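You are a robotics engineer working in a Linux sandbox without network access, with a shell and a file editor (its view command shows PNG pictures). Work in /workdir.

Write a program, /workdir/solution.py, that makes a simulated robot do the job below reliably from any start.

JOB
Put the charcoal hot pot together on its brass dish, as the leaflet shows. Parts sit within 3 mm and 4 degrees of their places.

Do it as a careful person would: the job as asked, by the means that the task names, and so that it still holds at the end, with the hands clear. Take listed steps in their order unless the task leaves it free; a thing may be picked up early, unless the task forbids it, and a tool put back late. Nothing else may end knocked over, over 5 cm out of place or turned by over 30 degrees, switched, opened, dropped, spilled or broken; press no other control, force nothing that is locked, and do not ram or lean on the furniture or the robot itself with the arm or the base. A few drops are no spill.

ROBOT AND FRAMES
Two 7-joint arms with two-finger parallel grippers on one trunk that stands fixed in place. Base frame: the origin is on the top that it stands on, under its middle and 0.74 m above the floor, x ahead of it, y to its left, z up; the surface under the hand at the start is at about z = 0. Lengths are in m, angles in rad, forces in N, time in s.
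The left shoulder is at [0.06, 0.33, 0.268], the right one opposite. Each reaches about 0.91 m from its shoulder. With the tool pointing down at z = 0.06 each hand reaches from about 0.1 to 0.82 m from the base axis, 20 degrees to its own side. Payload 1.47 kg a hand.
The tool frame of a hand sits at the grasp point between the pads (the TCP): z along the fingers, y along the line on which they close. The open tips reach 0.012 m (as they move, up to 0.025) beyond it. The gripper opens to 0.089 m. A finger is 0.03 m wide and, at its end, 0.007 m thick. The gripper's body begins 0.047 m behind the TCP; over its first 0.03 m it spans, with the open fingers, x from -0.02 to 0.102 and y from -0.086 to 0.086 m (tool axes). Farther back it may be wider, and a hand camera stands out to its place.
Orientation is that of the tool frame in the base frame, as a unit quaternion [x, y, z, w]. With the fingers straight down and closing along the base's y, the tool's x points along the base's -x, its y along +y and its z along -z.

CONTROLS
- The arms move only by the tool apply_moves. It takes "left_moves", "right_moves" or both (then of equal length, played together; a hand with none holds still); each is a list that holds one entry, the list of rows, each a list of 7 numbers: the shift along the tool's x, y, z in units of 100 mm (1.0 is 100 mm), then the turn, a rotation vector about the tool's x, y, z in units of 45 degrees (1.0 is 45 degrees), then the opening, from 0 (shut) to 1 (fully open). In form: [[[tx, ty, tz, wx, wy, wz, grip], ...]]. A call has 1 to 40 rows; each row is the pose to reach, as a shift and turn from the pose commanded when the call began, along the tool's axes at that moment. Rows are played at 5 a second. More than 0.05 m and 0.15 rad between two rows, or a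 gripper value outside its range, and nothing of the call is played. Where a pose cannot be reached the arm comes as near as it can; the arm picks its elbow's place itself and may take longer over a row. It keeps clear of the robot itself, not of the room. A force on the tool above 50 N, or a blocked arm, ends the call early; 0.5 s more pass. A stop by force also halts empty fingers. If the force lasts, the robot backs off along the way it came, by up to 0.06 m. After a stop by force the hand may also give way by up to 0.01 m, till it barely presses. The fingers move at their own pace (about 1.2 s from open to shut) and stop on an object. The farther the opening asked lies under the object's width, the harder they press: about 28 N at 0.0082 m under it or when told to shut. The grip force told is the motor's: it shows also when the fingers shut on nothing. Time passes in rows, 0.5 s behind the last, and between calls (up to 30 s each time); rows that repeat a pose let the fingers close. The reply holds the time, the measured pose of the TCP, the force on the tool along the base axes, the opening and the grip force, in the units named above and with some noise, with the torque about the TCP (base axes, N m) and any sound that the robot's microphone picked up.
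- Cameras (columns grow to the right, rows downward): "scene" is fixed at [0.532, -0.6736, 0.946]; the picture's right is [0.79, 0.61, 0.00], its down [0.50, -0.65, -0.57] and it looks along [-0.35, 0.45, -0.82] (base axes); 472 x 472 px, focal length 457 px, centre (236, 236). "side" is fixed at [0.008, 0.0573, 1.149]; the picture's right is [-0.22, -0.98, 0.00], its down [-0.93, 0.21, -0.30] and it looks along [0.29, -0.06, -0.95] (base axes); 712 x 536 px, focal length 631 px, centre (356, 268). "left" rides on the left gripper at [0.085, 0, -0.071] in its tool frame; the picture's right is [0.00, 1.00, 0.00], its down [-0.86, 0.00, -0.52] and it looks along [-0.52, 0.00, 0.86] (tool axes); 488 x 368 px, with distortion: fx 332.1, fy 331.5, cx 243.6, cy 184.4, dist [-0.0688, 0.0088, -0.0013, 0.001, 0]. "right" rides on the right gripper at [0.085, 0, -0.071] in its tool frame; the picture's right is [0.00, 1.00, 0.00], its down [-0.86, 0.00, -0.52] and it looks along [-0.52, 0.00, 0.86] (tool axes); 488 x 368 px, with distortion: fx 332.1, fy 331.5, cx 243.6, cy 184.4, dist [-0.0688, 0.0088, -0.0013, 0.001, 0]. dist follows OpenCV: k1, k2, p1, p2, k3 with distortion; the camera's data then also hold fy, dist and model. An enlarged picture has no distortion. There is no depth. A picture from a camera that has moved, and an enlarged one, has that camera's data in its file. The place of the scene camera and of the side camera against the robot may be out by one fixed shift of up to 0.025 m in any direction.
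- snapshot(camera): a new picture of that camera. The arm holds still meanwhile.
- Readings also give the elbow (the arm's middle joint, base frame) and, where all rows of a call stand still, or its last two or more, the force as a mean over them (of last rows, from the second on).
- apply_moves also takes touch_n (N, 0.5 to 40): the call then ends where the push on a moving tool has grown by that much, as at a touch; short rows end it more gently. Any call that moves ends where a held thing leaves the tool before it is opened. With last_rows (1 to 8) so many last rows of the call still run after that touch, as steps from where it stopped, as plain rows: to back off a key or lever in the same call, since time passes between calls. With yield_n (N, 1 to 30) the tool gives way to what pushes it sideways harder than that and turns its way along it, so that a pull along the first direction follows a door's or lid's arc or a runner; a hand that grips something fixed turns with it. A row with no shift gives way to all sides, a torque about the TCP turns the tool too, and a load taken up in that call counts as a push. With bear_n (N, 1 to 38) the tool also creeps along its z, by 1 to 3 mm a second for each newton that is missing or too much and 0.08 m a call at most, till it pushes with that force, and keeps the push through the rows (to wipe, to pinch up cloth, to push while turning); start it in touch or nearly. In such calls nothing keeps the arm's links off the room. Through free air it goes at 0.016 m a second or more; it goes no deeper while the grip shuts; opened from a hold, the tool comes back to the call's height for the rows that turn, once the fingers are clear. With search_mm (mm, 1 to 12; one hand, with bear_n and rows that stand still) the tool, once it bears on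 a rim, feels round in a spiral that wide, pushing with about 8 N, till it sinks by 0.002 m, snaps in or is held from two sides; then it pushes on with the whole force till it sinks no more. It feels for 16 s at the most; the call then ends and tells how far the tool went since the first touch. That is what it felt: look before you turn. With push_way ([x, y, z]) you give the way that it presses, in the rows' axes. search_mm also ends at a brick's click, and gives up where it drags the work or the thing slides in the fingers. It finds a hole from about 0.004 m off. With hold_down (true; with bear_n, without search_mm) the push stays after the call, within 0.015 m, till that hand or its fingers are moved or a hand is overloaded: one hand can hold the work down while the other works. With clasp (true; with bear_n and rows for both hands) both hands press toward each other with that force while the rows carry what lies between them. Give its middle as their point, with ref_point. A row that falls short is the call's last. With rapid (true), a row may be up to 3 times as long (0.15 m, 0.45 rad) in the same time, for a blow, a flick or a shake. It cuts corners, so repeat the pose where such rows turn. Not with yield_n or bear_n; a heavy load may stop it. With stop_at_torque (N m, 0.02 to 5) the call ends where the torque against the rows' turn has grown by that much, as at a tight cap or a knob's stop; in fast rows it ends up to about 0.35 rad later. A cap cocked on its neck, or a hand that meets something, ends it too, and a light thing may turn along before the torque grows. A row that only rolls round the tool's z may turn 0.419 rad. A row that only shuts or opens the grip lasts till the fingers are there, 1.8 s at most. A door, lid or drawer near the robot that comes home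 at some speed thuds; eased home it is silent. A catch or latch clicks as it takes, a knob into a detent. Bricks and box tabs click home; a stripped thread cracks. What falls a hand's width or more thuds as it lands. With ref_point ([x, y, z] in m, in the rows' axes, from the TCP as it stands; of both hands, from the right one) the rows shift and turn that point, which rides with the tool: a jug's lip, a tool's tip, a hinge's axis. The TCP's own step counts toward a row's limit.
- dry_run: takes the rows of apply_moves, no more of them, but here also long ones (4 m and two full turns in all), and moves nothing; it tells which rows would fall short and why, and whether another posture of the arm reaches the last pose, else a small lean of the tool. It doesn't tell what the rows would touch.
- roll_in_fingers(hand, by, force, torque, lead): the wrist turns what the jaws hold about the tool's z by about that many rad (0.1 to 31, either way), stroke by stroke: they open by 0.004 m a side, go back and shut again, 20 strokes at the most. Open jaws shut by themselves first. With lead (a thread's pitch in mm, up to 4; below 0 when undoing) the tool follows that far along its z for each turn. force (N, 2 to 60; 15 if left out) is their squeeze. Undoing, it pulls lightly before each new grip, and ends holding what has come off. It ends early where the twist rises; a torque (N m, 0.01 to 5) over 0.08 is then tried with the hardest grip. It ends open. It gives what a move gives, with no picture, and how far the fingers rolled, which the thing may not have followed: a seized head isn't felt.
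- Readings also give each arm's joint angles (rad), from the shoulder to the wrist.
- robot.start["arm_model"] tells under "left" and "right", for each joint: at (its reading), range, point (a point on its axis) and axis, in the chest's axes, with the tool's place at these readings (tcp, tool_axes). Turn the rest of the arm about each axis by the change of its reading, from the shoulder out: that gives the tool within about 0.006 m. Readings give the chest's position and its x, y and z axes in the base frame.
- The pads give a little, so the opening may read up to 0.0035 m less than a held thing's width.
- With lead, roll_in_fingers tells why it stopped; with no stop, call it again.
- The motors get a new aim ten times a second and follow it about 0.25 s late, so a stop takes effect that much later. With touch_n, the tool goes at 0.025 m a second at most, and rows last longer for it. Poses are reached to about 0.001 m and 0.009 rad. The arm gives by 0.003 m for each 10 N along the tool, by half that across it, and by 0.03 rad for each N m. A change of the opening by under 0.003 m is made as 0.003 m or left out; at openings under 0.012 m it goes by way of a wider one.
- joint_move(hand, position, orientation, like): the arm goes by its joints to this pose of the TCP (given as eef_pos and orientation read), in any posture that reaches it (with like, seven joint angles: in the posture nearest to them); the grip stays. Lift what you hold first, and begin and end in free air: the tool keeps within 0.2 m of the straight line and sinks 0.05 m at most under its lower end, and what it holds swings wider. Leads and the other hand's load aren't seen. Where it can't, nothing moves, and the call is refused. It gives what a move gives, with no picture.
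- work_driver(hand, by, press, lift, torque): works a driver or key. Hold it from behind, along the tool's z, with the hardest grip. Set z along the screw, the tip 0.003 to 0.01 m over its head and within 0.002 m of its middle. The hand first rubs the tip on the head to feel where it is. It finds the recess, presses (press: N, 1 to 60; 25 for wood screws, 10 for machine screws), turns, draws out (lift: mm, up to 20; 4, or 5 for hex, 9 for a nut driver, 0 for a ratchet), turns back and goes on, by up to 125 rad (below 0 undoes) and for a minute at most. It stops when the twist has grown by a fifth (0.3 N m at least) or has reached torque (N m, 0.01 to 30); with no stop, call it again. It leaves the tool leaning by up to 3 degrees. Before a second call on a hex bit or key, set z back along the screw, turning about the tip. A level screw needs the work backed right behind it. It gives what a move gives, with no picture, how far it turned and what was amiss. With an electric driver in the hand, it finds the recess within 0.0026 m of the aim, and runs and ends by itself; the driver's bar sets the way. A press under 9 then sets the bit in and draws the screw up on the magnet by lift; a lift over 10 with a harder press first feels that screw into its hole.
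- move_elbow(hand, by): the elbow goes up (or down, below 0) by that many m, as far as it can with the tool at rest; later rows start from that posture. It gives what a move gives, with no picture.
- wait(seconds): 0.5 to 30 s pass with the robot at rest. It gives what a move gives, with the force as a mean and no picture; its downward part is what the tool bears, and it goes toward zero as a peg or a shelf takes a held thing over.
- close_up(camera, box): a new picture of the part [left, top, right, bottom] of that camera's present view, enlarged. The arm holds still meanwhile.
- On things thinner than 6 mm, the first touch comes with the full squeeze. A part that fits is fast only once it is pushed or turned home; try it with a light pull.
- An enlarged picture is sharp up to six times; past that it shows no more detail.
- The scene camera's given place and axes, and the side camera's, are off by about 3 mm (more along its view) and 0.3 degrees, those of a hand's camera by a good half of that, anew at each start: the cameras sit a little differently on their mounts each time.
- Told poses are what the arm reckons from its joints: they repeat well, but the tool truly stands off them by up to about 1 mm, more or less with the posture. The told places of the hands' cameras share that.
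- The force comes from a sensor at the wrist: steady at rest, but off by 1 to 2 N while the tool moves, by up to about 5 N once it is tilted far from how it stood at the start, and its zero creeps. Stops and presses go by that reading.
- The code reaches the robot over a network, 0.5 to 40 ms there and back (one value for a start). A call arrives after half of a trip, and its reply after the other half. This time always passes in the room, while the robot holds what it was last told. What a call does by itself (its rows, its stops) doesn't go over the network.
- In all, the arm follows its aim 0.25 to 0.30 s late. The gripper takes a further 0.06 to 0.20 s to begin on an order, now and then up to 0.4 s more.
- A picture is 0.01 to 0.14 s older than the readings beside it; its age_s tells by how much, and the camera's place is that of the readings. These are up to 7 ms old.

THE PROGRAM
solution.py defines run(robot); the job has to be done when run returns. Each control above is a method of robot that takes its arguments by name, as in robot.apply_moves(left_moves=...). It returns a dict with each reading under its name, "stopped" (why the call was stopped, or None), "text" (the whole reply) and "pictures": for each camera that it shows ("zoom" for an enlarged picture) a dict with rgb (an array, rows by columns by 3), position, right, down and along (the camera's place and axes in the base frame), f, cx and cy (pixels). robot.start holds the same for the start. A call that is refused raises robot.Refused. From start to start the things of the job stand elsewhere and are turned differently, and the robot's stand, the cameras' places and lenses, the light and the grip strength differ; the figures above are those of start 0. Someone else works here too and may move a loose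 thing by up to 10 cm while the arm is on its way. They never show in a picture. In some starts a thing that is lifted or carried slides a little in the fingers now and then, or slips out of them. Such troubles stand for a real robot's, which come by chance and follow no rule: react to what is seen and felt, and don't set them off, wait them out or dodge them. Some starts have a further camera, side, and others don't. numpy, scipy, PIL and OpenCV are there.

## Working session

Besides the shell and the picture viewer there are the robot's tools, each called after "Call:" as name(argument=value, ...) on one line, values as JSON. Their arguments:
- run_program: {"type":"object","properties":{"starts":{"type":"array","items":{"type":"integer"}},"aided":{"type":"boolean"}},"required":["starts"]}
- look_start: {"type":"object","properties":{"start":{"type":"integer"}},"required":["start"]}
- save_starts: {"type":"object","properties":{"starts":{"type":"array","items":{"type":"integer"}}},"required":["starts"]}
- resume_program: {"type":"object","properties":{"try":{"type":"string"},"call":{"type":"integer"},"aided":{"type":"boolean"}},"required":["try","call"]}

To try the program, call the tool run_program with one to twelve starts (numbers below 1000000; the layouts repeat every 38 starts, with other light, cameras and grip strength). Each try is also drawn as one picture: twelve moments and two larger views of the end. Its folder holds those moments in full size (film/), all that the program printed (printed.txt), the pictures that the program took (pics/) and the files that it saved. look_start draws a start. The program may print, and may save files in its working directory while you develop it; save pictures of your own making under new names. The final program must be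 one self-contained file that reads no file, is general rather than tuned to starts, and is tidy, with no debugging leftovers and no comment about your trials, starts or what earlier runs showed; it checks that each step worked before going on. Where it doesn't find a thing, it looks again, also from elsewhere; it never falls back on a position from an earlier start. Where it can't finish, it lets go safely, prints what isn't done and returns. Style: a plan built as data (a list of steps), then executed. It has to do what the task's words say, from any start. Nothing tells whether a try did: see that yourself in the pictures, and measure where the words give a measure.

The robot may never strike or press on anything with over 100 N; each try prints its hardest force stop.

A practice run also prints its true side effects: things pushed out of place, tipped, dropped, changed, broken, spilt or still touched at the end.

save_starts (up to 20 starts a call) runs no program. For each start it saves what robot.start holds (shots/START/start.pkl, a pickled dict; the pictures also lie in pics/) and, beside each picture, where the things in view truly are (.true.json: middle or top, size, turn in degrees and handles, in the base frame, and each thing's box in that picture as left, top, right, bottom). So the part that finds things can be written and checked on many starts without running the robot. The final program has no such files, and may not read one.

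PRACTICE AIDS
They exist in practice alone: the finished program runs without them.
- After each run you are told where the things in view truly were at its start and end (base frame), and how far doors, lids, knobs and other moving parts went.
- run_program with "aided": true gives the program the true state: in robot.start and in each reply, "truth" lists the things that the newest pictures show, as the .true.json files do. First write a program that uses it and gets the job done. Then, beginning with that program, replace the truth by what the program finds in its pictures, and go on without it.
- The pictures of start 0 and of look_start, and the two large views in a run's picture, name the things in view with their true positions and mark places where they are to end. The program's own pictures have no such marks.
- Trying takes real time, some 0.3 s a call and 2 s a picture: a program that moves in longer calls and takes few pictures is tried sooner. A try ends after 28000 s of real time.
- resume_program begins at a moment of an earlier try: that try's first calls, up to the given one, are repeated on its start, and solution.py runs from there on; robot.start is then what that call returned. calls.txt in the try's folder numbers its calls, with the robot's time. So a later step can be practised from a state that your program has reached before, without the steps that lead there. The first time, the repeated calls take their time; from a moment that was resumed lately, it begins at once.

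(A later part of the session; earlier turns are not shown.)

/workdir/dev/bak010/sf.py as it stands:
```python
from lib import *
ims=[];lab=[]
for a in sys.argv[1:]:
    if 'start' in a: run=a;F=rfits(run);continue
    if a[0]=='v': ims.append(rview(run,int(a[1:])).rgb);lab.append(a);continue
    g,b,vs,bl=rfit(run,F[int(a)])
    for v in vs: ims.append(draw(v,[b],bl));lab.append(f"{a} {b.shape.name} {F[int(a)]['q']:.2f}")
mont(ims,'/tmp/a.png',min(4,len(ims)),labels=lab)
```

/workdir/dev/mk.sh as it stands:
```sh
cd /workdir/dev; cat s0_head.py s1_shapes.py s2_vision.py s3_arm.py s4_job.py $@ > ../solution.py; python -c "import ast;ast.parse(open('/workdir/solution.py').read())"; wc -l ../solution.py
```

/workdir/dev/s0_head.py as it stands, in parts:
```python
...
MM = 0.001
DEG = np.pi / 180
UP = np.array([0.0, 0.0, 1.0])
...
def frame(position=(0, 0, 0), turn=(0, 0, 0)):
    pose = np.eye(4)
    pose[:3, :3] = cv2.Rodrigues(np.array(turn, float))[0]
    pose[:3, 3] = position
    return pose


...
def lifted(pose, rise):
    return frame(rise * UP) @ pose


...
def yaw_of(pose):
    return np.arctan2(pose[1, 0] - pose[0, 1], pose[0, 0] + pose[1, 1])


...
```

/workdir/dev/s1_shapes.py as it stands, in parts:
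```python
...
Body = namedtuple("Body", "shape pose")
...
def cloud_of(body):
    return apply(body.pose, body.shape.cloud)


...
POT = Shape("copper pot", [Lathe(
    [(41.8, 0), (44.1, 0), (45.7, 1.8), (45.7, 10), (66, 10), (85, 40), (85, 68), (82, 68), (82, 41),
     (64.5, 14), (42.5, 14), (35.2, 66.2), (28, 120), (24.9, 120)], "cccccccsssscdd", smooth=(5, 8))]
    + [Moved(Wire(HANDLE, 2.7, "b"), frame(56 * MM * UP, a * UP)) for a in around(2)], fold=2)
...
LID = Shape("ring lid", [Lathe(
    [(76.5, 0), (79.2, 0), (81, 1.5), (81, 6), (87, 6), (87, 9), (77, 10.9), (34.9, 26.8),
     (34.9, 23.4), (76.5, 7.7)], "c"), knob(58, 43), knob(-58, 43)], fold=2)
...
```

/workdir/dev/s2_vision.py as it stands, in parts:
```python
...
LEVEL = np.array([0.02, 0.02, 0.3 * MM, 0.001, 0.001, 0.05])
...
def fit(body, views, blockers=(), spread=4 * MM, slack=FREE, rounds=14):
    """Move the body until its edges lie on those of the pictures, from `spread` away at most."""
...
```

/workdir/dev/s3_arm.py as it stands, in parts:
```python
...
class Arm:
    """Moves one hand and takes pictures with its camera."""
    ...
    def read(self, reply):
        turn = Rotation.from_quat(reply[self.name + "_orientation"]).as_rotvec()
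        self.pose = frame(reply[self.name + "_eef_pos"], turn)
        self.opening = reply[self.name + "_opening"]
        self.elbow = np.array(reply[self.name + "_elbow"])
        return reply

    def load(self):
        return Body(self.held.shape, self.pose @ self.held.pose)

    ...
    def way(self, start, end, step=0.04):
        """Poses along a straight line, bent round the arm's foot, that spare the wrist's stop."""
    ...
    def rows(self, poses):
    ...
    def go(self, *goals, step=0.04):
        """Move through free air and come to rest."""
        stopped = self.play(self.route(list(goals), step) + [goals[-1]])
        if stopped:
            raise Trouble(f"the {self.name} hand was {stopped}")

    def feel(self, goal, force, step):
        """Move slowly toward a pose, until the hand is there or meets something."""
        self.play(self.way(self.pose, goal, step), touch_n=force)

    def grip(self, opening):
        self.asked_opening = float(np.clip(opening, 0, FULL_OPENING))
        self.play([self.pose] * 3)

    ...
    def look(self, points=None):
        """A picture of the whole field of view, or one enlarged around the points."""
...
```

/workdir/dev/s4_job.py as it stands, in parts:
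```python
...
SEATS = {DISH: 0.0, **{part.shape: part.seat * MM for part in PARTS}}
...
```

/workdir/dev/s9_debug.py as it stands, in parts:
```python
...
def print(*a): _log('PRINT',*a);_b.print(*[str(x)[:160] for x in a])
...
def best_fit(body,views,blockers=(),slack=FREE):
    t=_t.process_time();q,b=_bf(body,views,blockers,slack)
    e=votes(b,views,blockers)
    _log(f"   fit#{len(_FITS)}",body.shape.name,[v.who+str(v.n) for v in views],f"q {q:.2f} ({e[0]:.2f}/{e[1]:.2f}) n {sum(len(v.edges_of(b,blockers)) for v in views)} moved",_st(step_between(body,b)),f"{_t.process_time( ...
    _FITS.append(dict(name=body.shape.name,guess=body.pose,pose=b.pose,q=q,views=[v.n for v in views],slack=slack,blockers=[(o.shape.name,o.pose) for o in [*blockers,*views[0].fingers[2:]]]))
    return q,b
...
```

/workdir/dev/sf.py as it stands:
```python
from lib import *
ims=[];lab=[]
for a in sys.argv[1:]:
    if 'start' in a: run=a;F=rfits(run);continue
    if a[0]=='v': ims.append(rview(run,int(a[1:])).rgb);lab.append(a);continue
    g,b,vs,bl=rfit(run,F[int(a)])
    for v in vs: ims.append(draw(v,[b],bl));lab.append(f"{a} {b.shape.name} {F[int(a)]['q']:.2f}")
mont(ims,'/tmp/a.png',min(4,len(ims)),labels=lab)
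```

```bash
cd /workdir/runs; sed -n '/STEP make room/,/STEP fit the ash/p' 015_start18/log.txt | cut -c1-170; echo; sed -n '/STEP fit the damper/,$p' 015_start6/log.txt | head -28| cut -c1-170
```

```text
 152.4 c67 STEP make room round the dish
 160.1 c71  spot [0.337 0.123 0.   ]
 166.5 c75    fit#12 chimney pipe ['l25', 'l26'] q 0.74 (0.74/0.94) n 379 moved [ 0.   0.2 -0.7] [ 1.4  6.7 -3.3] 0.9s
 166.5 c75  located chimney pipe [443.3 -29.7  20.3] tilt 64.5 yaw -15.8 [438.7 -52.8  31.5]
 166.5 c76  grasp left pitch 30 [ 0.55 -0.82  0.05 -1.01  0.6  -0.08] [ 0.34 -0.64  0.05  0.12 -0.26 -0.45] tilt 0
 174.2 c79    fit#13 chimney pipe ['l27'] q 0.76 (0.89/0.29) n 168 moved [-0.2 -0.4  0.3] [-0.   0.1  0.1] 0.2s
 176.8 c80   grip left 0.078 0.0781
 179.4 c81   feel None left [-0.4  0.2 -0.2] F [0.0, 0.0, 0.1] None
 181.1 c82   grip left 0 0.0525
 182.5 c84    fit#14 chimney pipe ['l28'] q 0.87 (0.87/0.91) n 170 moved [ 0.6 -0.3  0. ] [ 0.1 -0.2 -0.3] 0.4s
 192.8 c87   feel None left [ -0.2   0.4 -25.3] F [-0.1, 0.0, -0.5] stopped in row 9 (left hand): the force on the tool changed 
 194.1 c88   grip left 0.0595 0.0595
 196.7 c89   feel None left [ 0.2  1.2 -0.3] F [-0.2, 0.2, 0.2] None
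 198.4 c90   grip left 0.089 0.0888
 198.4 c90  TRUE dish[0, 0, 10]y-97t0
 198.4 c90 STEP fit the ash pan

 673.8 c348 STEP fit the damper cap
 682.0 c350    fit#146 ring lid ['l116'] q 0.74 (0.74/0.90) n 346 moved [-1.5 -0.6  0.5] [-0.  -0.   0.3] 0.5s
 691.3 c355    fit#147 damper cap ['r117', 'r118'] q 0.50 (0.50/0.75) n 233 moved [-1.3  3.9  2.4] [-13.6   2.3  -0.1] 0.5s
 691.3 c355  located damper cap [ 421.4 -310.6    6.3] tilt 25.5 yaw -0.0 [ 422.5 -303.7   21. ]
 691.3 c356  grasp right pitch 30 [ 0.37  0.08  0.05 -1.36  0.06  0.24] [ 0.39  0.45  0.25 -0.22 -0.12  0.51] tilt 0
 698.1 c359    fit#148 damper cap ['r119'] q 0.61 (0.61/0.76) n 125 moved [0.8 0.5 0.3] [-0.2 -2.1  1. ] 0.1s
 700.2 c360   grip right 0.04 0.04
 702.8 c361   feel None left [ 0.3 -0.5 -0.5] F [1.2, 0.0, -0.2] None
 704.6 c362   grip right 0 0.0175
 704.6 c363    STOP stopped in row 4 (right hand): the held thing left the tool; the commanded pose is now the measured one None
 705.9 c363 PRINT fit the damper cap: the right hand was stopped in row 4 (right hand): the held thing left the tool; the commanded pose is now the measured one
 707.0 c364   grip right 0 0.0
 708.6 c365   grip right 0.014 0.014
 711.4 c366   feel None left [ 0.2  0.2 -0.2] F [0.4, 0.1, -0.3] None
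 713.7 c367   grip right 0.089 0.0888
 713.7 c368    fit#149 ring lid ['l120'] q 0.31 (0.31/0.84) n 343 moved [-2.  -1.1 -0. ] [0. 0. 3.] 0.5s
 713.7 c368    fit#150 copper pot ['l120'] q 0.51 (0.51/0.90) n 188 moved [-0.4  1.3 -0. ] [-0.  -0.  -0.1] 0.5s
 722.1 c372    fit#151 damper cap ['r121', 'r122'] q 0.26 (0.26/0.68) n 240 moved [-1.7  9.8 -6.6] [ 9.7 -6.1  2.7] 0.5s
 728.5 c376   sweep damper cap [(0.8, [421.0, -293.0, 18.0], 4)]
 728.5 c376   sweep damper cap [(0.8, [421.0, -293.0, 18.0], 4)]
 732.0 c379    STOP stopped in row 11 (right hand): the force on the tool passed its limit at 50 N (the readings are from after the stop); the commanded pose is now the m
 734.9 c379 PRINT fit the damper cap: the right hand was stopped in row 11 (right hand): the force on the tool passed its limit at 50 N (the readings are from after the s
 734.9 c380    fit#152 ring lid ['l126'] q 0.30 (0.30/0.82) n 343 moved [-2.3 -1.6 -0.1] [-0.   0.   2.7] 0.5s
 734.9 c380    fit#153 copper pot ['l126'] q 0.57 (0.57/0.90) n 178 moved [-0.7  0.4  0.1] [ 0.  -0.  -0.1] 0.6s
 741.8 c384    fit#154 damper cap ['r127', 'r128'] q 0.27 (0.27/0.73) n 239 moved [-1.7  9.9 -7.1] [11.8 -5.5  2.5] 0.4s
 748.1 c388   sweep damper cap [(0.8, [421.0, -293.0, 18.0], 4)]
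 748.1 c388   sweep damper cap [(0.8, [421.0, -293.0, 18.0], 4)]
 751.6 c391    STOP stopped in row 11 (right hand): the force on the tool passed its limit at 50 N (the readings are from after the stop); the commanded pose is now the m
```

```bash
cd /workdir/runs; ls 015_start6/film; python -c "
from PIL import Image
im=Image.open('015_start6/film.png');print(im.size);w,h=im.size
im.resize((w*2//3,h*2//3)).save('/tmp/a.png')"
```

```text
00_0s.png
01_30s.png
02_70s.png
03_97s.png
04_150s.png
05_193s.png
06_273s.png
07_341s.png
08_472s.png
09_593s.png
10_774s.png
11_836s.png
(1280, 1000)
```

View /tmp/a.png

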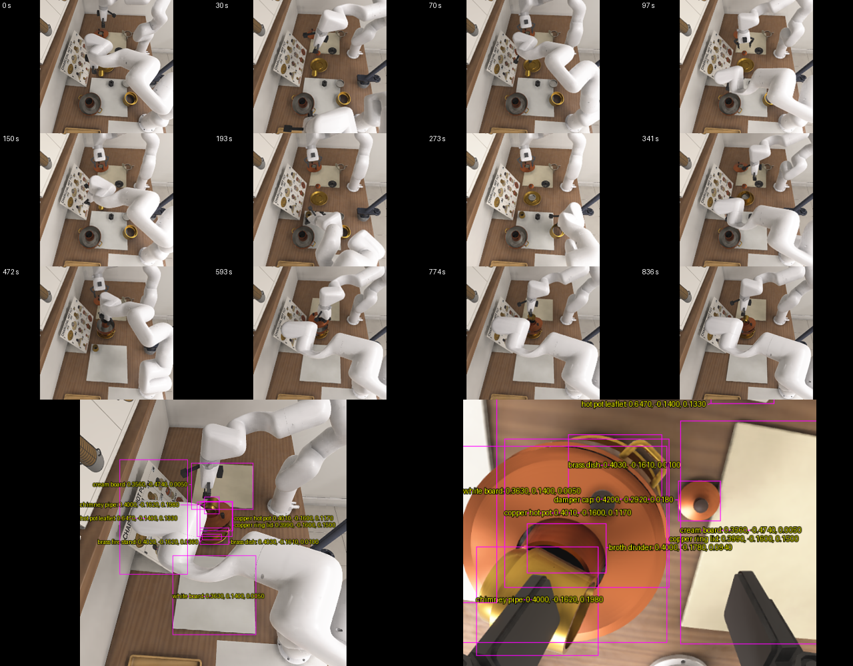

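```bash
cd /workdir/runs; sed -n '/STEP find the parts/,/STEP fit the fire/p' 015_start3/log.txt | grep -v "grip \|brass dish" | cut -c1-150; python -c "
import json
for t in json.load(open('/workdir/shots/3/pics/000_scene.true.json'))['things']:
    if 'leaf' in t['name']: print(t)"
```

```text
  96.3 c44 STEP find the parts
 127.8 c61   sweep copper pot [(0.76, [394.0, 238.0, 70.0], 0)]
 127.8 c61   sweep ring lid [(0.71, [471.0, -541.0, 31.0], 0)]
 127.8 c61   sweep fire stand [(0.73, [171.0, 223.0, 39.0], 7), (0.4, [157.0, 225.0, 39.0], 5)]
 127.8 c61   sweep iron grate [(0.47, [194.0, -361.0, 18.0], 11), (0.33, [185.0, -357.0, 19.0], 10), (0.22, [199.0, -414.0, 21.0], 7)]
 127.8 c61   sweep damper cap [(0.75, [441.0, -348.0, 28.0], 1)]
 127.8 c61   sweep charcoal briquette [(0.72, [335.0, 7.0, 31.0], 1)]
 127.8 c61   sweep chimney pipe [(0.69, [482.0, 17.0, 36.0], 0)]
 127.8 c61   sweep ash pan [(0.63, [212.0, 87.0, 24.0], 3)]
 127.8 c61   sweep broth divider [(0.67, [188.0, -561.0, 29.0], 7)]
 127.8 c61   sweep iron grate [(0.47, [194.0, -361.0, 18.0], 11), (0.33, [185.0, -357.0, 19.0], 10), (0.22, [199.0, -414.0, 21.0], 7)]
 127.8 c61   sweep iron grate [(0.5, [534.0, -429.0, 44.0], 84), (0.49, [533.0, -405.0, 42.0], 84), (0.46, [510.0, -434.0, 43.0], 96)]
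 152.7 c67    fit#7 iron grate ['r21', 'r22'] q 0.80 (0.80/0.99) n 754 moved [-0.2  0.8  6.1] [-7.  -2.1 -6.3] 0.9s
 152.7 c67    fit#8 iron grate ['r21', 'r22'] q 0.26 (0.26/0.98) n 765 moved [-1.6  1.  -3.5] [ 2.9  0.8 -1. ] 0.9s
 152.7 c67    fit#9 iron grate ['r21', 'r22'] q 0.19 (0.19/0.89) n 746 moved [ 0.5 -0.2 -5.8] [ 0.   5.4 -2. ] 0.9s
 152.7 c67    fit#10 iron grate ['r21', 'r22'] q 0.33 (0.33/0.97) n 463 moved [-6.7  1.7 -8.1] [-1.1 -2.3  0.9] 0.7s
 152.7 c67  TRUE dish[0, 0, 10]y98t0
 152.7 c67 STEP make room round the dish
 152.7 c67  TRUE dish[0, 0, 10]y98t0
 152.7 c67 STEP fit the ash pan
 170.5 c74    fit#12 ash pan ['l24', 'l25'] q 0.54 (0.54/0.99) n 380 moved [ 1.2 -1.3 -0.2] [ 0.9 -1.5 -0.1] 0.5s
 170.5 c74  located ash pan [213.1  85.6  10.5] tilt 2.1 yaw -0.0 [213.5  85.3  23.5]
 170.5 c75  grasp left pitch 0 [ 0.29 -1.01  0.04  0.14  0.02  0.03] [ 0.65 -0.97  0.04  0.09 -0.    0.  ] tilt 0
 174.0 c77    fit#13 ash pan ['l26'] q 0.57 (0.57/0.97) n 187 moved [ 0.3 -0.5 -0.4] [-0. -0.  0.] 0.2s
 178.1 c79   feel None left [-0.2  0.7  0.2] F [-0.2, -0.2, 0.0] None
 181.2 c82    fit#14 ash pan ['l27'] q 0.82 (0.82/0.98) n 186 moved [-0.2 -0.5  0.2] [-1.2 -1.5 -0. ] 0.4s
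 181.2 c83    STOP stopped in row 20 (left hand): the held thing left the tool; the commanded pose is now the measured one None
 186.2 c83 PRINT fit the ash pan: the left hand was stopped in row 20 (left hand): the held thing left the tool; the commanded pose is now the measure
 191.7 c86   feel None left [-0.2 -0.1 -0.1] F [-0.3, -0.1, 0.1] None
 210.6 c95    fit#16 ash pan ['l29', 'l30'] q 0.29 (0.29/0.81) n 327 moved [ 3.9 -0.1 -0.5] [-0.3  2.4  0. ] 0.7s
 216.9 c99   sweep ash pan [(0.27, [570.0, -126.0, 18.0], 8), (0.27, [566.0, -162.0, 21.0], 5), (0.23, [568.0, -239.0, 15.0], 2)]
 216.9 c99   sweep ash pan [(0.49, [607.0, -144.0, 47.0], 84), (0.41, [543.0, -64.0, 40.0], 114), (0.35, [564.0, -69.0, 40.0], 110)]
 223.3 c103    fit#17 ash pan ['l33', 'l34'] q 0.28 (0.28/0.92) n 443 moved [-1.  -2.  -6.1] [-0.1 -3.9  0.5] 0.6s
 228.9 c107    fit#18 ash pan ['l35', 'l36'] q 0.17 (0.17/0.94) n 382 moved [ 8.9 -0.7  8.6] [-9.9 -3.9 -1.3] 0.5s
 234.4 c111    fit#19 ash pan ['l37', 'l38'] q 0.21 (0.21/0.95) n 377 moved [ 1.6 -0.6  7.2] [-1.8 -3.  -0.2] 0.5s
 234.4 c111    fit#20 ash pan ['l37', 'l38'] q 0.30 (0.30/0.92) n 315 moved [-7.8  0.4  1.3] [ 0.1  2.1 -1.1] 0.5s
 234.4 c111    fit#21 ash pan ['l37', 'l38'] q 0.27 (0.27/0.95) n 351 moved [7.8 0.7 0.2] [-0.7 -5.1 -2. ] 0.5s
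 234.4 c112    SHORT [[0.3691, -0.3007, 0.2751, 1.306, 1.089, -0.258, 0.314, -0.195, 1.67, 1.309]]
 242.8 c115   sweep ash pan [(0.45, [426.0, -203.0, 37.0], 10), (0.3, [420.0, -186.0, 38.0], 4)]
 242.8 c115   sweep ash pan [(0.78, [423.0, -196.0, 27.0], 13)]
 250.1 c119    fit#22 ash pan ['l41', 'l42'] q 0.57 (0.57/1.00) n 368 moved [-0.1 -0.2 -1.3] [-0.5  0.4 -1.5] 0.5s
 250.1 c119    fit#23 ash pan ['l41', 'l42'] q 0.39 (0.39/0.97) n 371 moved [-1.4  5.9 -9.2] [ 5.8  8.5 -1.2] 0.5s
 250.1 c119    fit#24 ash pan ['l41', 'l42'] q 0.19 (0.19/0.85) n 373 moved [ 1.  -5.4  0.6] [ 3.2 -1.  -0.2] 0.6s
 250.1 c119  located ash pan [ 421.3 -193.5   12.8] tilt 12.6 yaw -2.6 [ 422.9 -195.8   25.5]
 250.1 c120  grasp left pitch 15 [ 0.64 -0.96  0.05 -0.64 -0.08  0.14] [ 0.64 -0.97  0.04 -0.08 -0.23 -0.13] tilt 0
 255.7 c122    fit#25 ash pan ['l43'] q 0.79 (0.79/0.99) n 176 moved [ 0.2 -0.3  0.1] [ 0.1 -0.1 -0. ] 0.2s
 259.7 c124   feel None left [ 0.2  0.4 -0.5] F [-0.4, -0.1, 0.0] None
 262.8 c127    fit#26 ash pan ['l44'] q 0.84 (0.84/0.99) n 182 moved [-0.6 -0.4  0.2] [-0.3  0.7 -1.4] 0.4s
 266.9 c130    fit#27 ash pan ['r45'] q 0.69 (0.69/0.84) n 202 moved [-0.9  1.3  0.5] [-0.2 -0.3  0. ] 0.5s
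 266.9 c130    fit#29 ash pan ['l46'] q 0.77 (0.77/0.98) n 182 moved [ 0.   0.4 -0. ] [-0.1  0.1 -0. ] 0.4s
 266.9 c130   relate ash pan [ 0.1  1.1 21.7] tilt 0.3 yaw 30.2
 272.7 c132   feel None left [-0.1  0.3 -1. ] F [-1.0, 0.0, 2.0] None
 276.8 c134   feel None left [ 0.1 -0.2 -0.5] F [-0.1, -0.4, -0.2] None
 285.5 c139    fit#31 ash pan ['l47'] q 0.83 (0.83/0.74) n 161 moved [ 0.4 -0.6 -0.2] [-0.1 -0.4  0. ] 0.3s
 285.5 c139    fit#33 ash pan ['r48'] q 0.72 (0.72/0.73) n 159 moved [-0.2 -0.2 -0.1] [ 0.3 -0.2 -0. ] 0.3s
 285.5 c139   relate ash pan [-0.4 -0.2  0.2] tilt 0.1 yaw 30.0
 285.5 c139  DONE ash pan site [ 428.  -203.1    0. ] tilt 0.0 yaw 0.0
 285.5 c139  TRUE dish[0, 0, 10]y98t0 pan[0, 0, 18]y-148t0
 285.5 c139 STEP fit the fire stand
{'name': 'hot pot leaflet', 'centre': [0.638, -0.196, 0.133], 'size': [0.42, 0.193, 0.265], 'yaw': -90.0, 'tilt': 0, 'foot_top_z': [0.0, 0.265], 'box': [0, 62, 105, 318]}
```

```bash
cd /workdir/dev; cat > x1.py <<'EOF'

def run(robot):
    def T():
        r=robot.snapshot(camera='right');t=r['truth'];t=t['things'] if isinstance(t,dict) else t
        return [(x['name'][-3:],x['centre'][:2],x['yaw']) for x in t if x['name'][-3:] in('lid','pot')]
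    print(T())
    for k in range(5):
        robot.wait(seconds=30);print(T())
EOF
sh mk.sh x1.py
```

```text
1468 ../solution.py
```

Call:
resume_program(try="015_start7", call=309, aided=true)

```text
start 7: the program ran to its end; ended at 749 s after 11 calls; force stops 0; side effects: none; picture: runs/016_start7/film.png
truly, at the start (base frame, m): brass dish middle [0.4, -0.05, 0.01], turned 74.0 degrees; ash pan middle [0.199, 0.15, 0.022], turned 36.0 degrees; brass fire stand middle [0.222, 0.337, 0.041], turned -130.0 degrees; iron grate middle [0.273, -0.225, 0.025], turned 173.0 degrees; charcoal briquette middle [0.304, 0.108, 0.03], turned 28.0 degrees; copper hot pot middle [0.513, 0.33, 0.07], turned -150.0 degrees; broth divider middle [0.245, -0.43, 0.033], turned -169.0 degrees; copper ring lid middle [0.459, -0.481, 0.031], turned 79.0 degrees; chimney pipe middle [0.46, 0.126, 0.036], turned -176.0 degrees; damper cap middle [0.421, -0.271, 0.027], turned -86.0 degrees; hot pot leaflet middle [0.649, -0.115, 0.133], turned -90.0 degrees; white board middle [0.363, 0.24, 0.005], turned -90.0 degrees; cream board middle [0.357, -0.367, 0.005], turned -89.0 degrees
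truly, at the end (base frame, m): brass dish middle [0.4, -0.05, 0.01], turned 74.0 degrees; ash pan middle [0.4, -0.05, 0.018], turned 5.0 degrees; brass fire stand middle [0.4, -0.05, 0.036], turned 78.0 degrees; iron grate middle [0.4, -0.051, 0.06], turned -162.0 degrees; charcoal briquette middle [0.401, -0.05, 0.071], turned 18.0 degrees; copper hot pot middle [0.4, -0.052, 0.117], turned -102.0 degrees; broth divider middle [0.412, -0.038, 0.094], turned -42.0 degrees; copper ring lid middle [0.402, -0.05, 0.141], turned 78.0 degrees; chimney pipe middle [0.401, -0.051, 0.191], turned -157.0 degrees; damper cap middle [0.421, -0.271, 0.027], turned -86.0 degrees; hot pot leaflet middle [0.649, -0.115, 0.133], turned -90.0 degrees; white board middle [0.363, 0.24, 0.005], turned -90.0 degrees; cream board middle [0.357, -0.367, 0.005], turned -89.0 degrees
[('pot', [0.4, -0.052], -102.0), ('lid', [0.402, -0.05], 78.0)]
[('pot', [0.4, -0.052], -102.0), ('lid', [0.402, -0.05], 78.0)]
[('pot', [0.4, -0.052], -102.0), ('lid', [0.402, -0.05], 78.0)]
[('pot', [0.4, -0.052], -102.0), ('lid', [0.402, -0.05], 78.0)]
[('pot', [0.4, -0.052], -102.0), ('lid', [0.402, -0.05], 78.0)]
[('pot', [0.4, -0.052], -102.0), ('lid', [0.402, -0.05], 78.0)]
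```

```bash
cd /workdir; python -c "
import json,glob
for s in sorted(glob.glob('shots/*'),key=lambda s:int(s[6:])):
    T={}
    for f in glob.glob(s+'/pics/*true.json'): T.update({t['name']:t for t in json.load(open(f))['things']})
    l=T.get('hot pot leaflet');d=T['brass dish']['centre']
    print(s[6:],l and (l['centre'][0],round(l['centre'][1]-d[1],3),l['yaw']),d[0],end=' | ')
"; echo; for s in 7 6 3 13 18 2; do sed -n '/STEP fit the chimney/,/STEP fit the damper/p' runs/015_start$s/log.txt | grep -A1 "relate chimney" | grep -v "^--\|fit#" | tail -3| cut -c1-130; done; python -c "
from PIL import Image
a=Image.open('/workdir/runs/015_start6/film/01_30s.png');b=Image.open('/workdir/shots/3/pics/000_scene.png');c=Image.new('RGB',(a.width+b.width,max(a.height,b.height)));c.paste(a,(0,0));c.paste(b,(a.width,0));c.save('/tmp/a.png')"
```

```text
0 (0.646, 0.012, -92.0) 0.394 | 1 (0.647, -0.005, -90.0) 0.362 | 2 (0.638, -0.008, -90.0) 0.278 | 3 (0.638, 0.007, -90.0) 0.428 | 4 (0.637, 0.014, -87.0) 0.393 | 5 (0.647, 0.078, -89.0) 0.385 | 6 (0.647, 0.021, -92.0) 0.403 | 7 (0.649, -0.065, -90.0) 0.4 | 8 (0.638, -0.024, -90.0) 0.406 | 9 (0.649, 0.01, -90.0) 0.362 | 10 (0.646, 0.041, -90.0) 0.312 | 11 (0.645, -0.003, -90.0) 0.412 | 12 (0.646, -0.025, -89.0) 0.321 | 13 (0.638, -0.004, -90.0) 0.4 | 14 (0.646, 0.012, -92.0) 0.395 | 15 (0.638, 0.005, -90.0) 0.381 | 16 (0.637, 0.056, -89.0) 0.337 | 17 (0.64, 0.002, -90.0) 0.343 | 18 (0.642, -0.021, -89.0) 0.416 | 19 (0.644, 0.04, -88.0) 0.358 | 20 (0.598, -0.024, -89.0) 0.296 | 21 (0.642, -0.009, -92.0) 0.378 | 22 (0.63, -0.031, -90.0) 0.355 | 23 (0.65, -0.016, -91.0) 0.333 | 24 (0.638, 0.001, -90.0) 0.4 | 25 (0.64, -0.034, -88.0) 0.41 | 
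 577.0 c300   relate chimney pipe [ 0.8  0.4 22.6] tilt 0.8 yaw -59.4
 583.8 c302   feel None left [ 0.1 -0.1 -0.3] F [0.2, -0.1, -0.2] None
 596.6 c309   relate chimney pipe [-1.5 -0.4 -0.1] tilt 0.8 yaw -62.4
 654.6 c339   relate chimney pipe [-0.5  0.5 22.1] tilt 0.4 yaw 92.5
 660.7 c341   feel None left [-0.1 -0.1 -0.4] F [2.3, 2.1, -0.2] None
 673.8 c348   relate chimney pipe [ 1.7 -1.3  0.1] tilt 1.0 yaw 88.1
 683.2 c356   relate chimney pipe [ 0.6  0.8 21. ] tilt 0.6 yaw -179.1
 688.8 c358   feel None left [-0.  -0.2 -0.2] F [0.2, -0.5, -0.2] None
 702.1 c365   relate chimney pipe [-0.1  0.5  0.1] tilt 0.8 yaw 179.6
 559.1 c298   relate chimney pipe [-0.2 -0.6 22.2] tilt 0.3 yaw -179.4
 564.7 c300   feel None left [-0.3 -0.7 -0.4] F [-0.3, -0.3, -0.7] None
 575.9 c307   relate chimney pipe [-0.4 -0.7 -0.2] tilt 0.4 yaw -179.2
 724.5 c475   relate chimney pipe [-1.1 -1.4 21.5] tilt 0.3 yaw 89.9
 730.8 c477   feel None left [ 0.5 -0.  -0.7] F [0.7, -0.6, 0.8] None
 744.6 c485   relate chimney pipe [ 0.5 -1.   0.1] tilt 1.2 yaw 89.9
 620.9 c327   relate chimney pipe [-0.2 -0.2 22. ] tilt 0.3 yaw -115.8
 626.7 c329   feel None left [-0.3  0.4 -0.2] F [-0.5, 0.2, -0.8] None
 640.1 c336   relate chimney pipe [ 0.4  0.8 -0.8] tilt 0.3 yaw -116.0
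```

View /tmp/a.png

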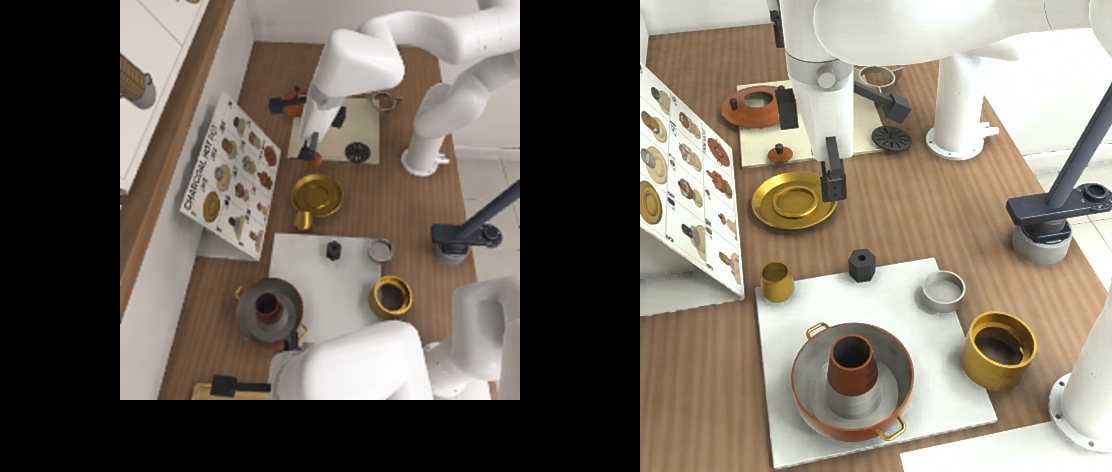

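```bash
cd /workdir/dev; cat > x1.py <<'EOF'

def run(robot):
    for n in('left','right'): robot.start['pictures'][n]=robot.snapshot(camera=n)['pictures'][n]
    a=Arm(robot,'left');a.asked_opening=0;w=Arm(robot,'right');w.camera_error=np.array([.57,1.75,-1.76])*MM
    site=frame((.4,-.05,0),78*DEG*UP);lid=Body(LID,lifted(site,SEATS[LID]));pot=Body(POT,lifted(site,SEATS[POT]))
    def T():
        v=w.look(cloud_of(pot));q,b=best_fit(lid,[v],[pot],LEVEL);p=fit(pot,[v],[b],2*MM,LEVEL)
        return f"lid{((b.pose[:2,3]-site[:2,3])*1e3).round(1)}{yaw_of(b.pose)/DEG:.1f} pot{((p.pose[:2,3]-site[:2,3])*1e3).round(1)}"
    top=a.pose;print(T())
    for dx,dy,d in [(0,0,3),(0,0,1),(1,0,3),(-1,0,3),(0,1,3),(0,-1,3),(0,0,0),(0,0,-.5),(0,0,-1),(0,0,-2)]:
        a.go(frame((dx*MM,dy*MM,0))@top,step=.01)
        g=frame((dx*MM,dy*MM,(d-22)*MM))@top
        r=a.read(robot.apply_moves(**a.rows(a.way(a.pose,g,2*MM)),touch_n=4));t=T()
        e=((a.pose[:3,3]-g[:3,3])*1e3).round(1)
        a.go(lifted(a.pose,.02),step=.004)
        print(dx,dy,d,bool(r['stopped']),r['left_ft_force'],e,t,'|',T())
EOF
sh mk.sh x1.py
```

```text
1476 ../solution.py
```

Call:
resume_program(try="015_start7", call=301)

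```text
start 7: the program ran to its end; ended at 647 s after 53 calls; force stops 0; side effects: hp pipe is still touched; picture: runs/017_start7/film.png
truly, at the start (base frame, m): brass dish middle [0.4, -0.05, 0.01], turned 74.0 degrees; ash pan middle [0.199, 0.15, 0.022], turned 36.0 degrees; brass fire stand middle [0.222, 0.337, 0.041], turned -130.0 degrees; iron grate middle [0.273, -0.225, 0.025], turned 173.0 degrees; charcoal briquette middle [0.304, 0.108, 0.03], turned 28.0 degrees; copper hot pot middle [0.513, 0.33, 0.07], turned -150.0 degrees; broth divider middle [0.245, -0.43, 0.033], turned -169.0 degrees; copper ring lid middle [0.459, -0.481, 0.031], turned 79.0 degrees; chimney pipe middle [0.46, 0.126, 0.036], turned -176.0 degrees; damper cap middle [0.421, -0.271, 0.027], turned -86.0 degrees; hot pot leaflet middle [0.649, -0.115, 0.133], turned -90.0 degrees; white board middle [0.363, 0.24, 0.005], turned -90.0 degrees; cream board middle [0.357, -0.367, 0.005], turned -89.0 degrees
truly, at the end (base frame, m): brass dish middle [0.4, -0.05, 0.01], turned 74.0 degrees; ash pan middle [0.4, -0.05, 0.018], turned 5.0 degrees; brass fire stand middle [0.4, -0.05, 0.036], turned 78.0 degrees; iron grate middle [0.4, -0.051, 0.06], turned -162.0 degrees; charcoal briquette middle [0.401, -0.05, 0.071], turned 18.0 degrees; copper hot pot middle [0.401, -0.051, 0.117], turned -102.0 degrees; broth divider middle [0.413, -0.038, 0.094], turned -42.0 degrees; copper ring lid middle [0.401, -0.051, 0.141], turned 78.0 degrees; chimney pipe middle [0.402, -0.051, 0.211], turned -157.0 degrees; damper cap middle [0.421, -0.271, 0.027], turned -86.0 degrees; hot pot leaflet middle [0.649, -0.115, 0.133], turned -90.0 degrees; cream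 board middle [0.357, -0.367, 0.005], turned -89.0 degrees; white board middle [0.363, 0.24, 0.005], turned -90.0 degrees
lid[ 1.2 -0.4]78.3 pot[ 1.3 -1. ]
0 0 3 False [0.4, -0.2, -0.9] [-0.4  0.3 -0.4] lid[ 1.2 -0.3]78.3 pot[ 1.4 -1.1] | lid[ 1.2 -0.3]78.3 pot[ 1.3 -1. ]
0 0 1 False [0.1, -0.2, -0.8] [ 0.5  0.2 -0.3] lid[ 1.2 -0.3]78.3 pot[ 1.4 -1.1] | lid[ 1.2 -0.3]78.3 pot[ 1.3 -1. ]
1 0 3 False [0.2, -0.5, -0.7] [0.1 0.  0.3] lid[ 1.3 -0.4]78.3 pot[ 1.3 -1.1] | lid[ 1.4 -1.4]78.5 pot[ 1.5 -1.5]
-1 0 3 False [-0.1, -0.1, -0.7] [ 0.3  0.1 -0. ] lid[ 1.4 -1.4]78.5 pot[ 1.4 -1.5] | lid[ 1.4 -1.3]78.5 pot[ 1.5 -1.4]
0 1 3 False [0.3, -0.3, -0.6] [ 0.  -0.2 -0.3] lid[ 1.4 -1.4]78.5 pot[ 1.4 -1.5] | lid[ 1.4 -1.4]78.5 pot[ 1.5 -1.5]
0 -1 3 False [0.1, -0.2, -0.7] [ 0.1  0.3 -0. ] lid[ 1.4 -1.4]78.5 pot[ 1.5 -1.5] | lid[ 1.4 -1.3]78.5 pot[ 1.4 -1.5]
0 0 0 False [-0.2, -0.4, -0.6] [-0.2  0.   0.2] lid[ 1.4 -1.4]78.5 pot[ 1.5 -1.8] | lid[ 1.4 -1.3]78.5 pot[ 1.5 -1.5]
0 0 -0.5 False [0.4, -0.5, 1.7] [ 0.4 -0.2  0.7] lid[ 1.4 -1.4]78.5 pot[ 1.6 -1.8] | lid[ 1.4 -1.3]78.5 pot[ 1.5 -1.5]
0 0 -1 True [0.4, -0.3, 0.5] [0.3 0.  0.9] lid[ 1.4 -1.4]78.5 pot[ 1.5 -1.6] | lid[ 1.5 -1.4]78.5 pot[ 1.4 -1.4]
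0 0 -2 True [-0.1, -0.1, 0.5] [ 0.7 -0.2  2. ] lid[ 1.5 -1.4]78.5 pot[ 1.7 -1.7] | lid[ 1.4 -1.4]78.5 pot[ 1.4 -1.5]
```

```bash
cd /workdir/dev; python - <<'EOF'
s=open('x1.py').read()
s=s[:s.index("    for dx,dy,d")]+'''    for d in [-.3,-.3,1,1,-1,-1,0,2]:
        g=lifted(top,(d-22)*MM)
        a.feel(g,4,2*MM);t=T();here=a.pose
        a.grip(a.opening+7*MM);t2=T()
        a.feel(lifted(a.pose,.05),8,5*MM);t3=T()
        a.feel(lifted(top,-22*MM),8,5*MM);a.grip(0);t4=T()
        a.go(top,step=.004)
        print(d,t,'|',t2,'|',t3,'|',t4)
'''
open('x1.py','w').write(s)
EOF
sh mk.sh x1.py
```

```text
1477 ../solution.py
```

Call:
resume_program(try="015_start7", call=301)

```text
start 7: the program ran to its end; ended at 698 s after 83 calls; force stops 0; side effects: hp pipe is still touched; picture: runs/018_start7/film.png
truly, at the start (base frame, m): brass dish middle [0.4, -0.05, 0.01], turned 74.0 degrees; ash pan middle [0.199, 0.15, 0.022], turned 36.0 degrees; brass fire stand middle [0.222, 0.337, 0.041], turned -130.0 degrees; iron grate middle [0.273, -0.225, 0.025], turned 173.0 degrees; charcoal briquette middle [0.304, 0.108, 0.03], turned 28.0 degrees; copper hot pot middle [0.513, 0.33, 0.07], turned -150.0 degrees; broth divider middle [0.245, -0.43, 0.033], turned -169.0 degrees; copper ring lid middle [0.459, -0.481, 0.031], turned 79.0 degrees; chimney pipe middle [0.46, 0.126, 0.036], turned -176.0 degrees; damper cap middle [0.421, -0.271, 0.027], turned -86.0 degrees; hot pot leaflet middle [0.649, -0.115, 0.133], turned -90.0 degrees; white board middle [0.363, 0.24, 0.005], turned -90.0 degrees; cream board middle [0.357, -0.367, 0.005], turned -89.0 degrees
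truly, at the end (base frame, m): brass dish middle [0.4, -0.05, 0.01], turned 74.0 degrees; brass fire stand middle [0.4, -0.05, 0.036], turned 78.0 degrees; iron grate middle [0.4, -0.051, 0.06], turned -162.0 degrees; charcoal briquette middle [0.401, -0.05, 0.071], turned 18.0 degrees; copper hot pot middle [0.401, -0.051, 0.117], turned -102.0 degrees; broth divider middle [0.413, -0.038, 0.094], turned -42.0 degrees; copper ring lid middle [0.401, -0.049, 0.141], turned 80.0 degrees; chimney pipe middle [0.402, -0.051, 0.213], turned -157.0 degrees; damper cap middle [0.421, -0.271, 0.027], turned -86.0 degrees; hot pot leaflet middle [0.649, -0.115, 0.133], turned -90.0 degrees; cream board middle [0.357, -0.367, 0.005], turned -89.0 degrees; white board middle [0.363, 0.24, 0.005], turned -90.0 degrees
lid[ 1.  -0.5]78.3 pot[ 1.1 -1.1]
-0.3 lid[ 1.  -0.4]78.3 pot[ 1.2 -1.1] | lid[ 1.  -0.4]78.3 pot[ 1.1 -1.1] | lid[ 1.  -0.4]78.3 pot[ 1.1 -1.1] | lid[1.3 0.8]80.2 pot[ 1.4 -1.1]
-0.3 lid[1.2 0.8]80.3 pot[ 1.3 -1. ] | lid[1.2 0.8]80.2 pot[ 1.4 -1.1] | lid[1.3 0.8]80.2 pot[ 1.4 -1.1] | lid[1.2 0.8]80.3 pot[ 1.3 -1. ]
1 lid[1.3 0.8]80.3 pot[ 1.4 -1.1] | lid[1.3 0.8]80.2 pot[ 1.5 -1.1] | lid[1.3 0.8]80.2 pot[ 1.4 -1.2] | lid[1.3 0.7]80.2 pot[ 1.4 -1.1]
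1 lid[1.3 0.8]80.2 pot[ 1.4 -1.1] | lid[1.3 0.8]80.2 pot[ 1.4 -1.2] | lid[1.3 0.7]80.2 pot[ 1.4 -1.1] | lid[1.3 0.8]80.2 pot[ 1.4 -1.1]
-1 lid[1.3 0.7]80.2 pot[ 1.5 -1.2] | lid[1.3 0.8]80.2 pot[ 1.4 -1.2] | lid[1.3 0.8]80.2 pot[ 1.4 -1.1] | lid[1.3 0.7]80.2 pot[ 1.4 -1.2]
-1 lid[1.3 0.7]80.3 pot[ 1.6 -1.3] | lid[1.3 0.7]80.3 pot[ 1.6 -1.2] | lid[1.3 0.7]80.2 pot[ 1.5 -1.3] | lid[1.3 0.7]80.2 pot[ 1.5 -1.3]
0 lid[1.3 0.7]80.3 pot[ 1.4 -1.1] | lid[1.3 0.7]80.3 pot[ 1.5 -1.2] | lid[1.3 0.7]80.3 pot[ 1.4 -1.3] | lid[1.3 0.7]80.3 pot[ 1.5 -1.2]
2 lid[1.3 0.7]80.3 pot[ 1.4 -1.1] | lid[1.3 0.7]80.2 pot[ 1.5 -1.3] | lid[1.3 0.7]80.3 pot[ 1.5 -1.3] | lid[1.3 0.7]80.3 pot[ 1.4 -1.2]
```

```bash
cd /workdir/runs; grep -B4 "divider has moved" 015_start2/log.txt | head -4 | cut -c1-170;  grep -B12 -A3 "cap does not sit" 015_start18/log.txt | grep -v "grip " | cut -c1-150; a=$(grep -B1 "divider has moved" 015_start2/log.txt | head -1 | grep -o "#[0-9]*" | tr -d '#');b=$(grep -B14 "cap does not sit" 015_start18/log.txt | grep "fit.*cap"| grep -o "#[0-9]*" | tr -d '#'); cd ../dev; python sf.py 015_start2 $a 015_start18 $b
```

```text
1592.4 c820   cannot follow
1592.4 c820  grasp right none
1606.0 c823  grasp left pitch 0 [ 0.48 -1.09  0.13 -0.53  0.    0.01] [ 0.3  -0.62  0.05  0.1  -0.    0.  ] tilt 0
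1615.5 c826    fit#276 broth divider ['l258'] q 0.20 (0.20/0.39) n 71 moved [-1.5 -0.3 -0. ] [0.  0.  2.2] 0.3s
 780.2 c506    fit#160 damper cap ['r127'] q 0.60 (0.60/0.83) n 94 moved [ 0.2 -0.5 -0. ] [ 0.7  0.2 -0. ] 0.4s
 780.2 c506    fit#161 ring lid ['r127'] q 0.63 (0.63/0.94) n 300 moved [1.3 0.5 0.1] [0.  0.  0.3] 0.4s
 780.2 c506   relate damper cap [ 0.3 -0.9 16.5] tilt 0.8 yaw 89.3
 784.5 c508   feel None left [-0.6 -0.6 -0.7] F [0.5, -0.5, 2.6] None
 788.9 c510   feel None left [-0.2  0.8 -0.7] F [0.6, -0.4, -0.1] None
 790.8 c512    SHORT [[0.4311, 0.1179, 0.2815, -1.852, -0.791, 1.555, 1.686, -2.068, -1.648, 3.067]]
 798.2 c516    fit#162 damper cap ['l128'] q 0.35 (0.35/0.67) n 13 moved [-3.5 -1.9  0.6] [-3.3 -0.3  0. ] 0.2s
 798.2 c516    fit#163 damper cap ['r129'] q 0.59 (0.59/0.83) n 101 moved [-2.4  5.  -1.5] [ 0.5 -0.4 -0. ] 0.3s
 798.2 c516    fit#164 ring lid ['r129'] q 0.59 (0.59/0.80) n 319 moved [-0.3  1.2  0.3] [0.  0.  0.1] 0.5s
 798.2 c516   relate damper cap [-4.3  1.1 -1.1] tilt 0.4 yaw 89.3
 798.2 c516 PRINT fit the damper cap: the damper cap does not sit in its place
 798.2 c517    SHORT [[0.4311, 0.1179, 0.2814, -1.852, -0.791, 1.555, 1.686, -2.068, -1.648, 3.067]]
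 800.5 c518    fit#165 ring lid ['l130'] q 0.75 (0.75/0.95) n 265 moved [-1.  -1.7  0.2] [ 0.   0.  -0.4] 0.5s
 800.5 c519    SHORT [[0.3835, -0.0595, 0.3538, -1.798, -0.768, 1.843, 0.995, -2.185, -1.662, 3.06]]
```

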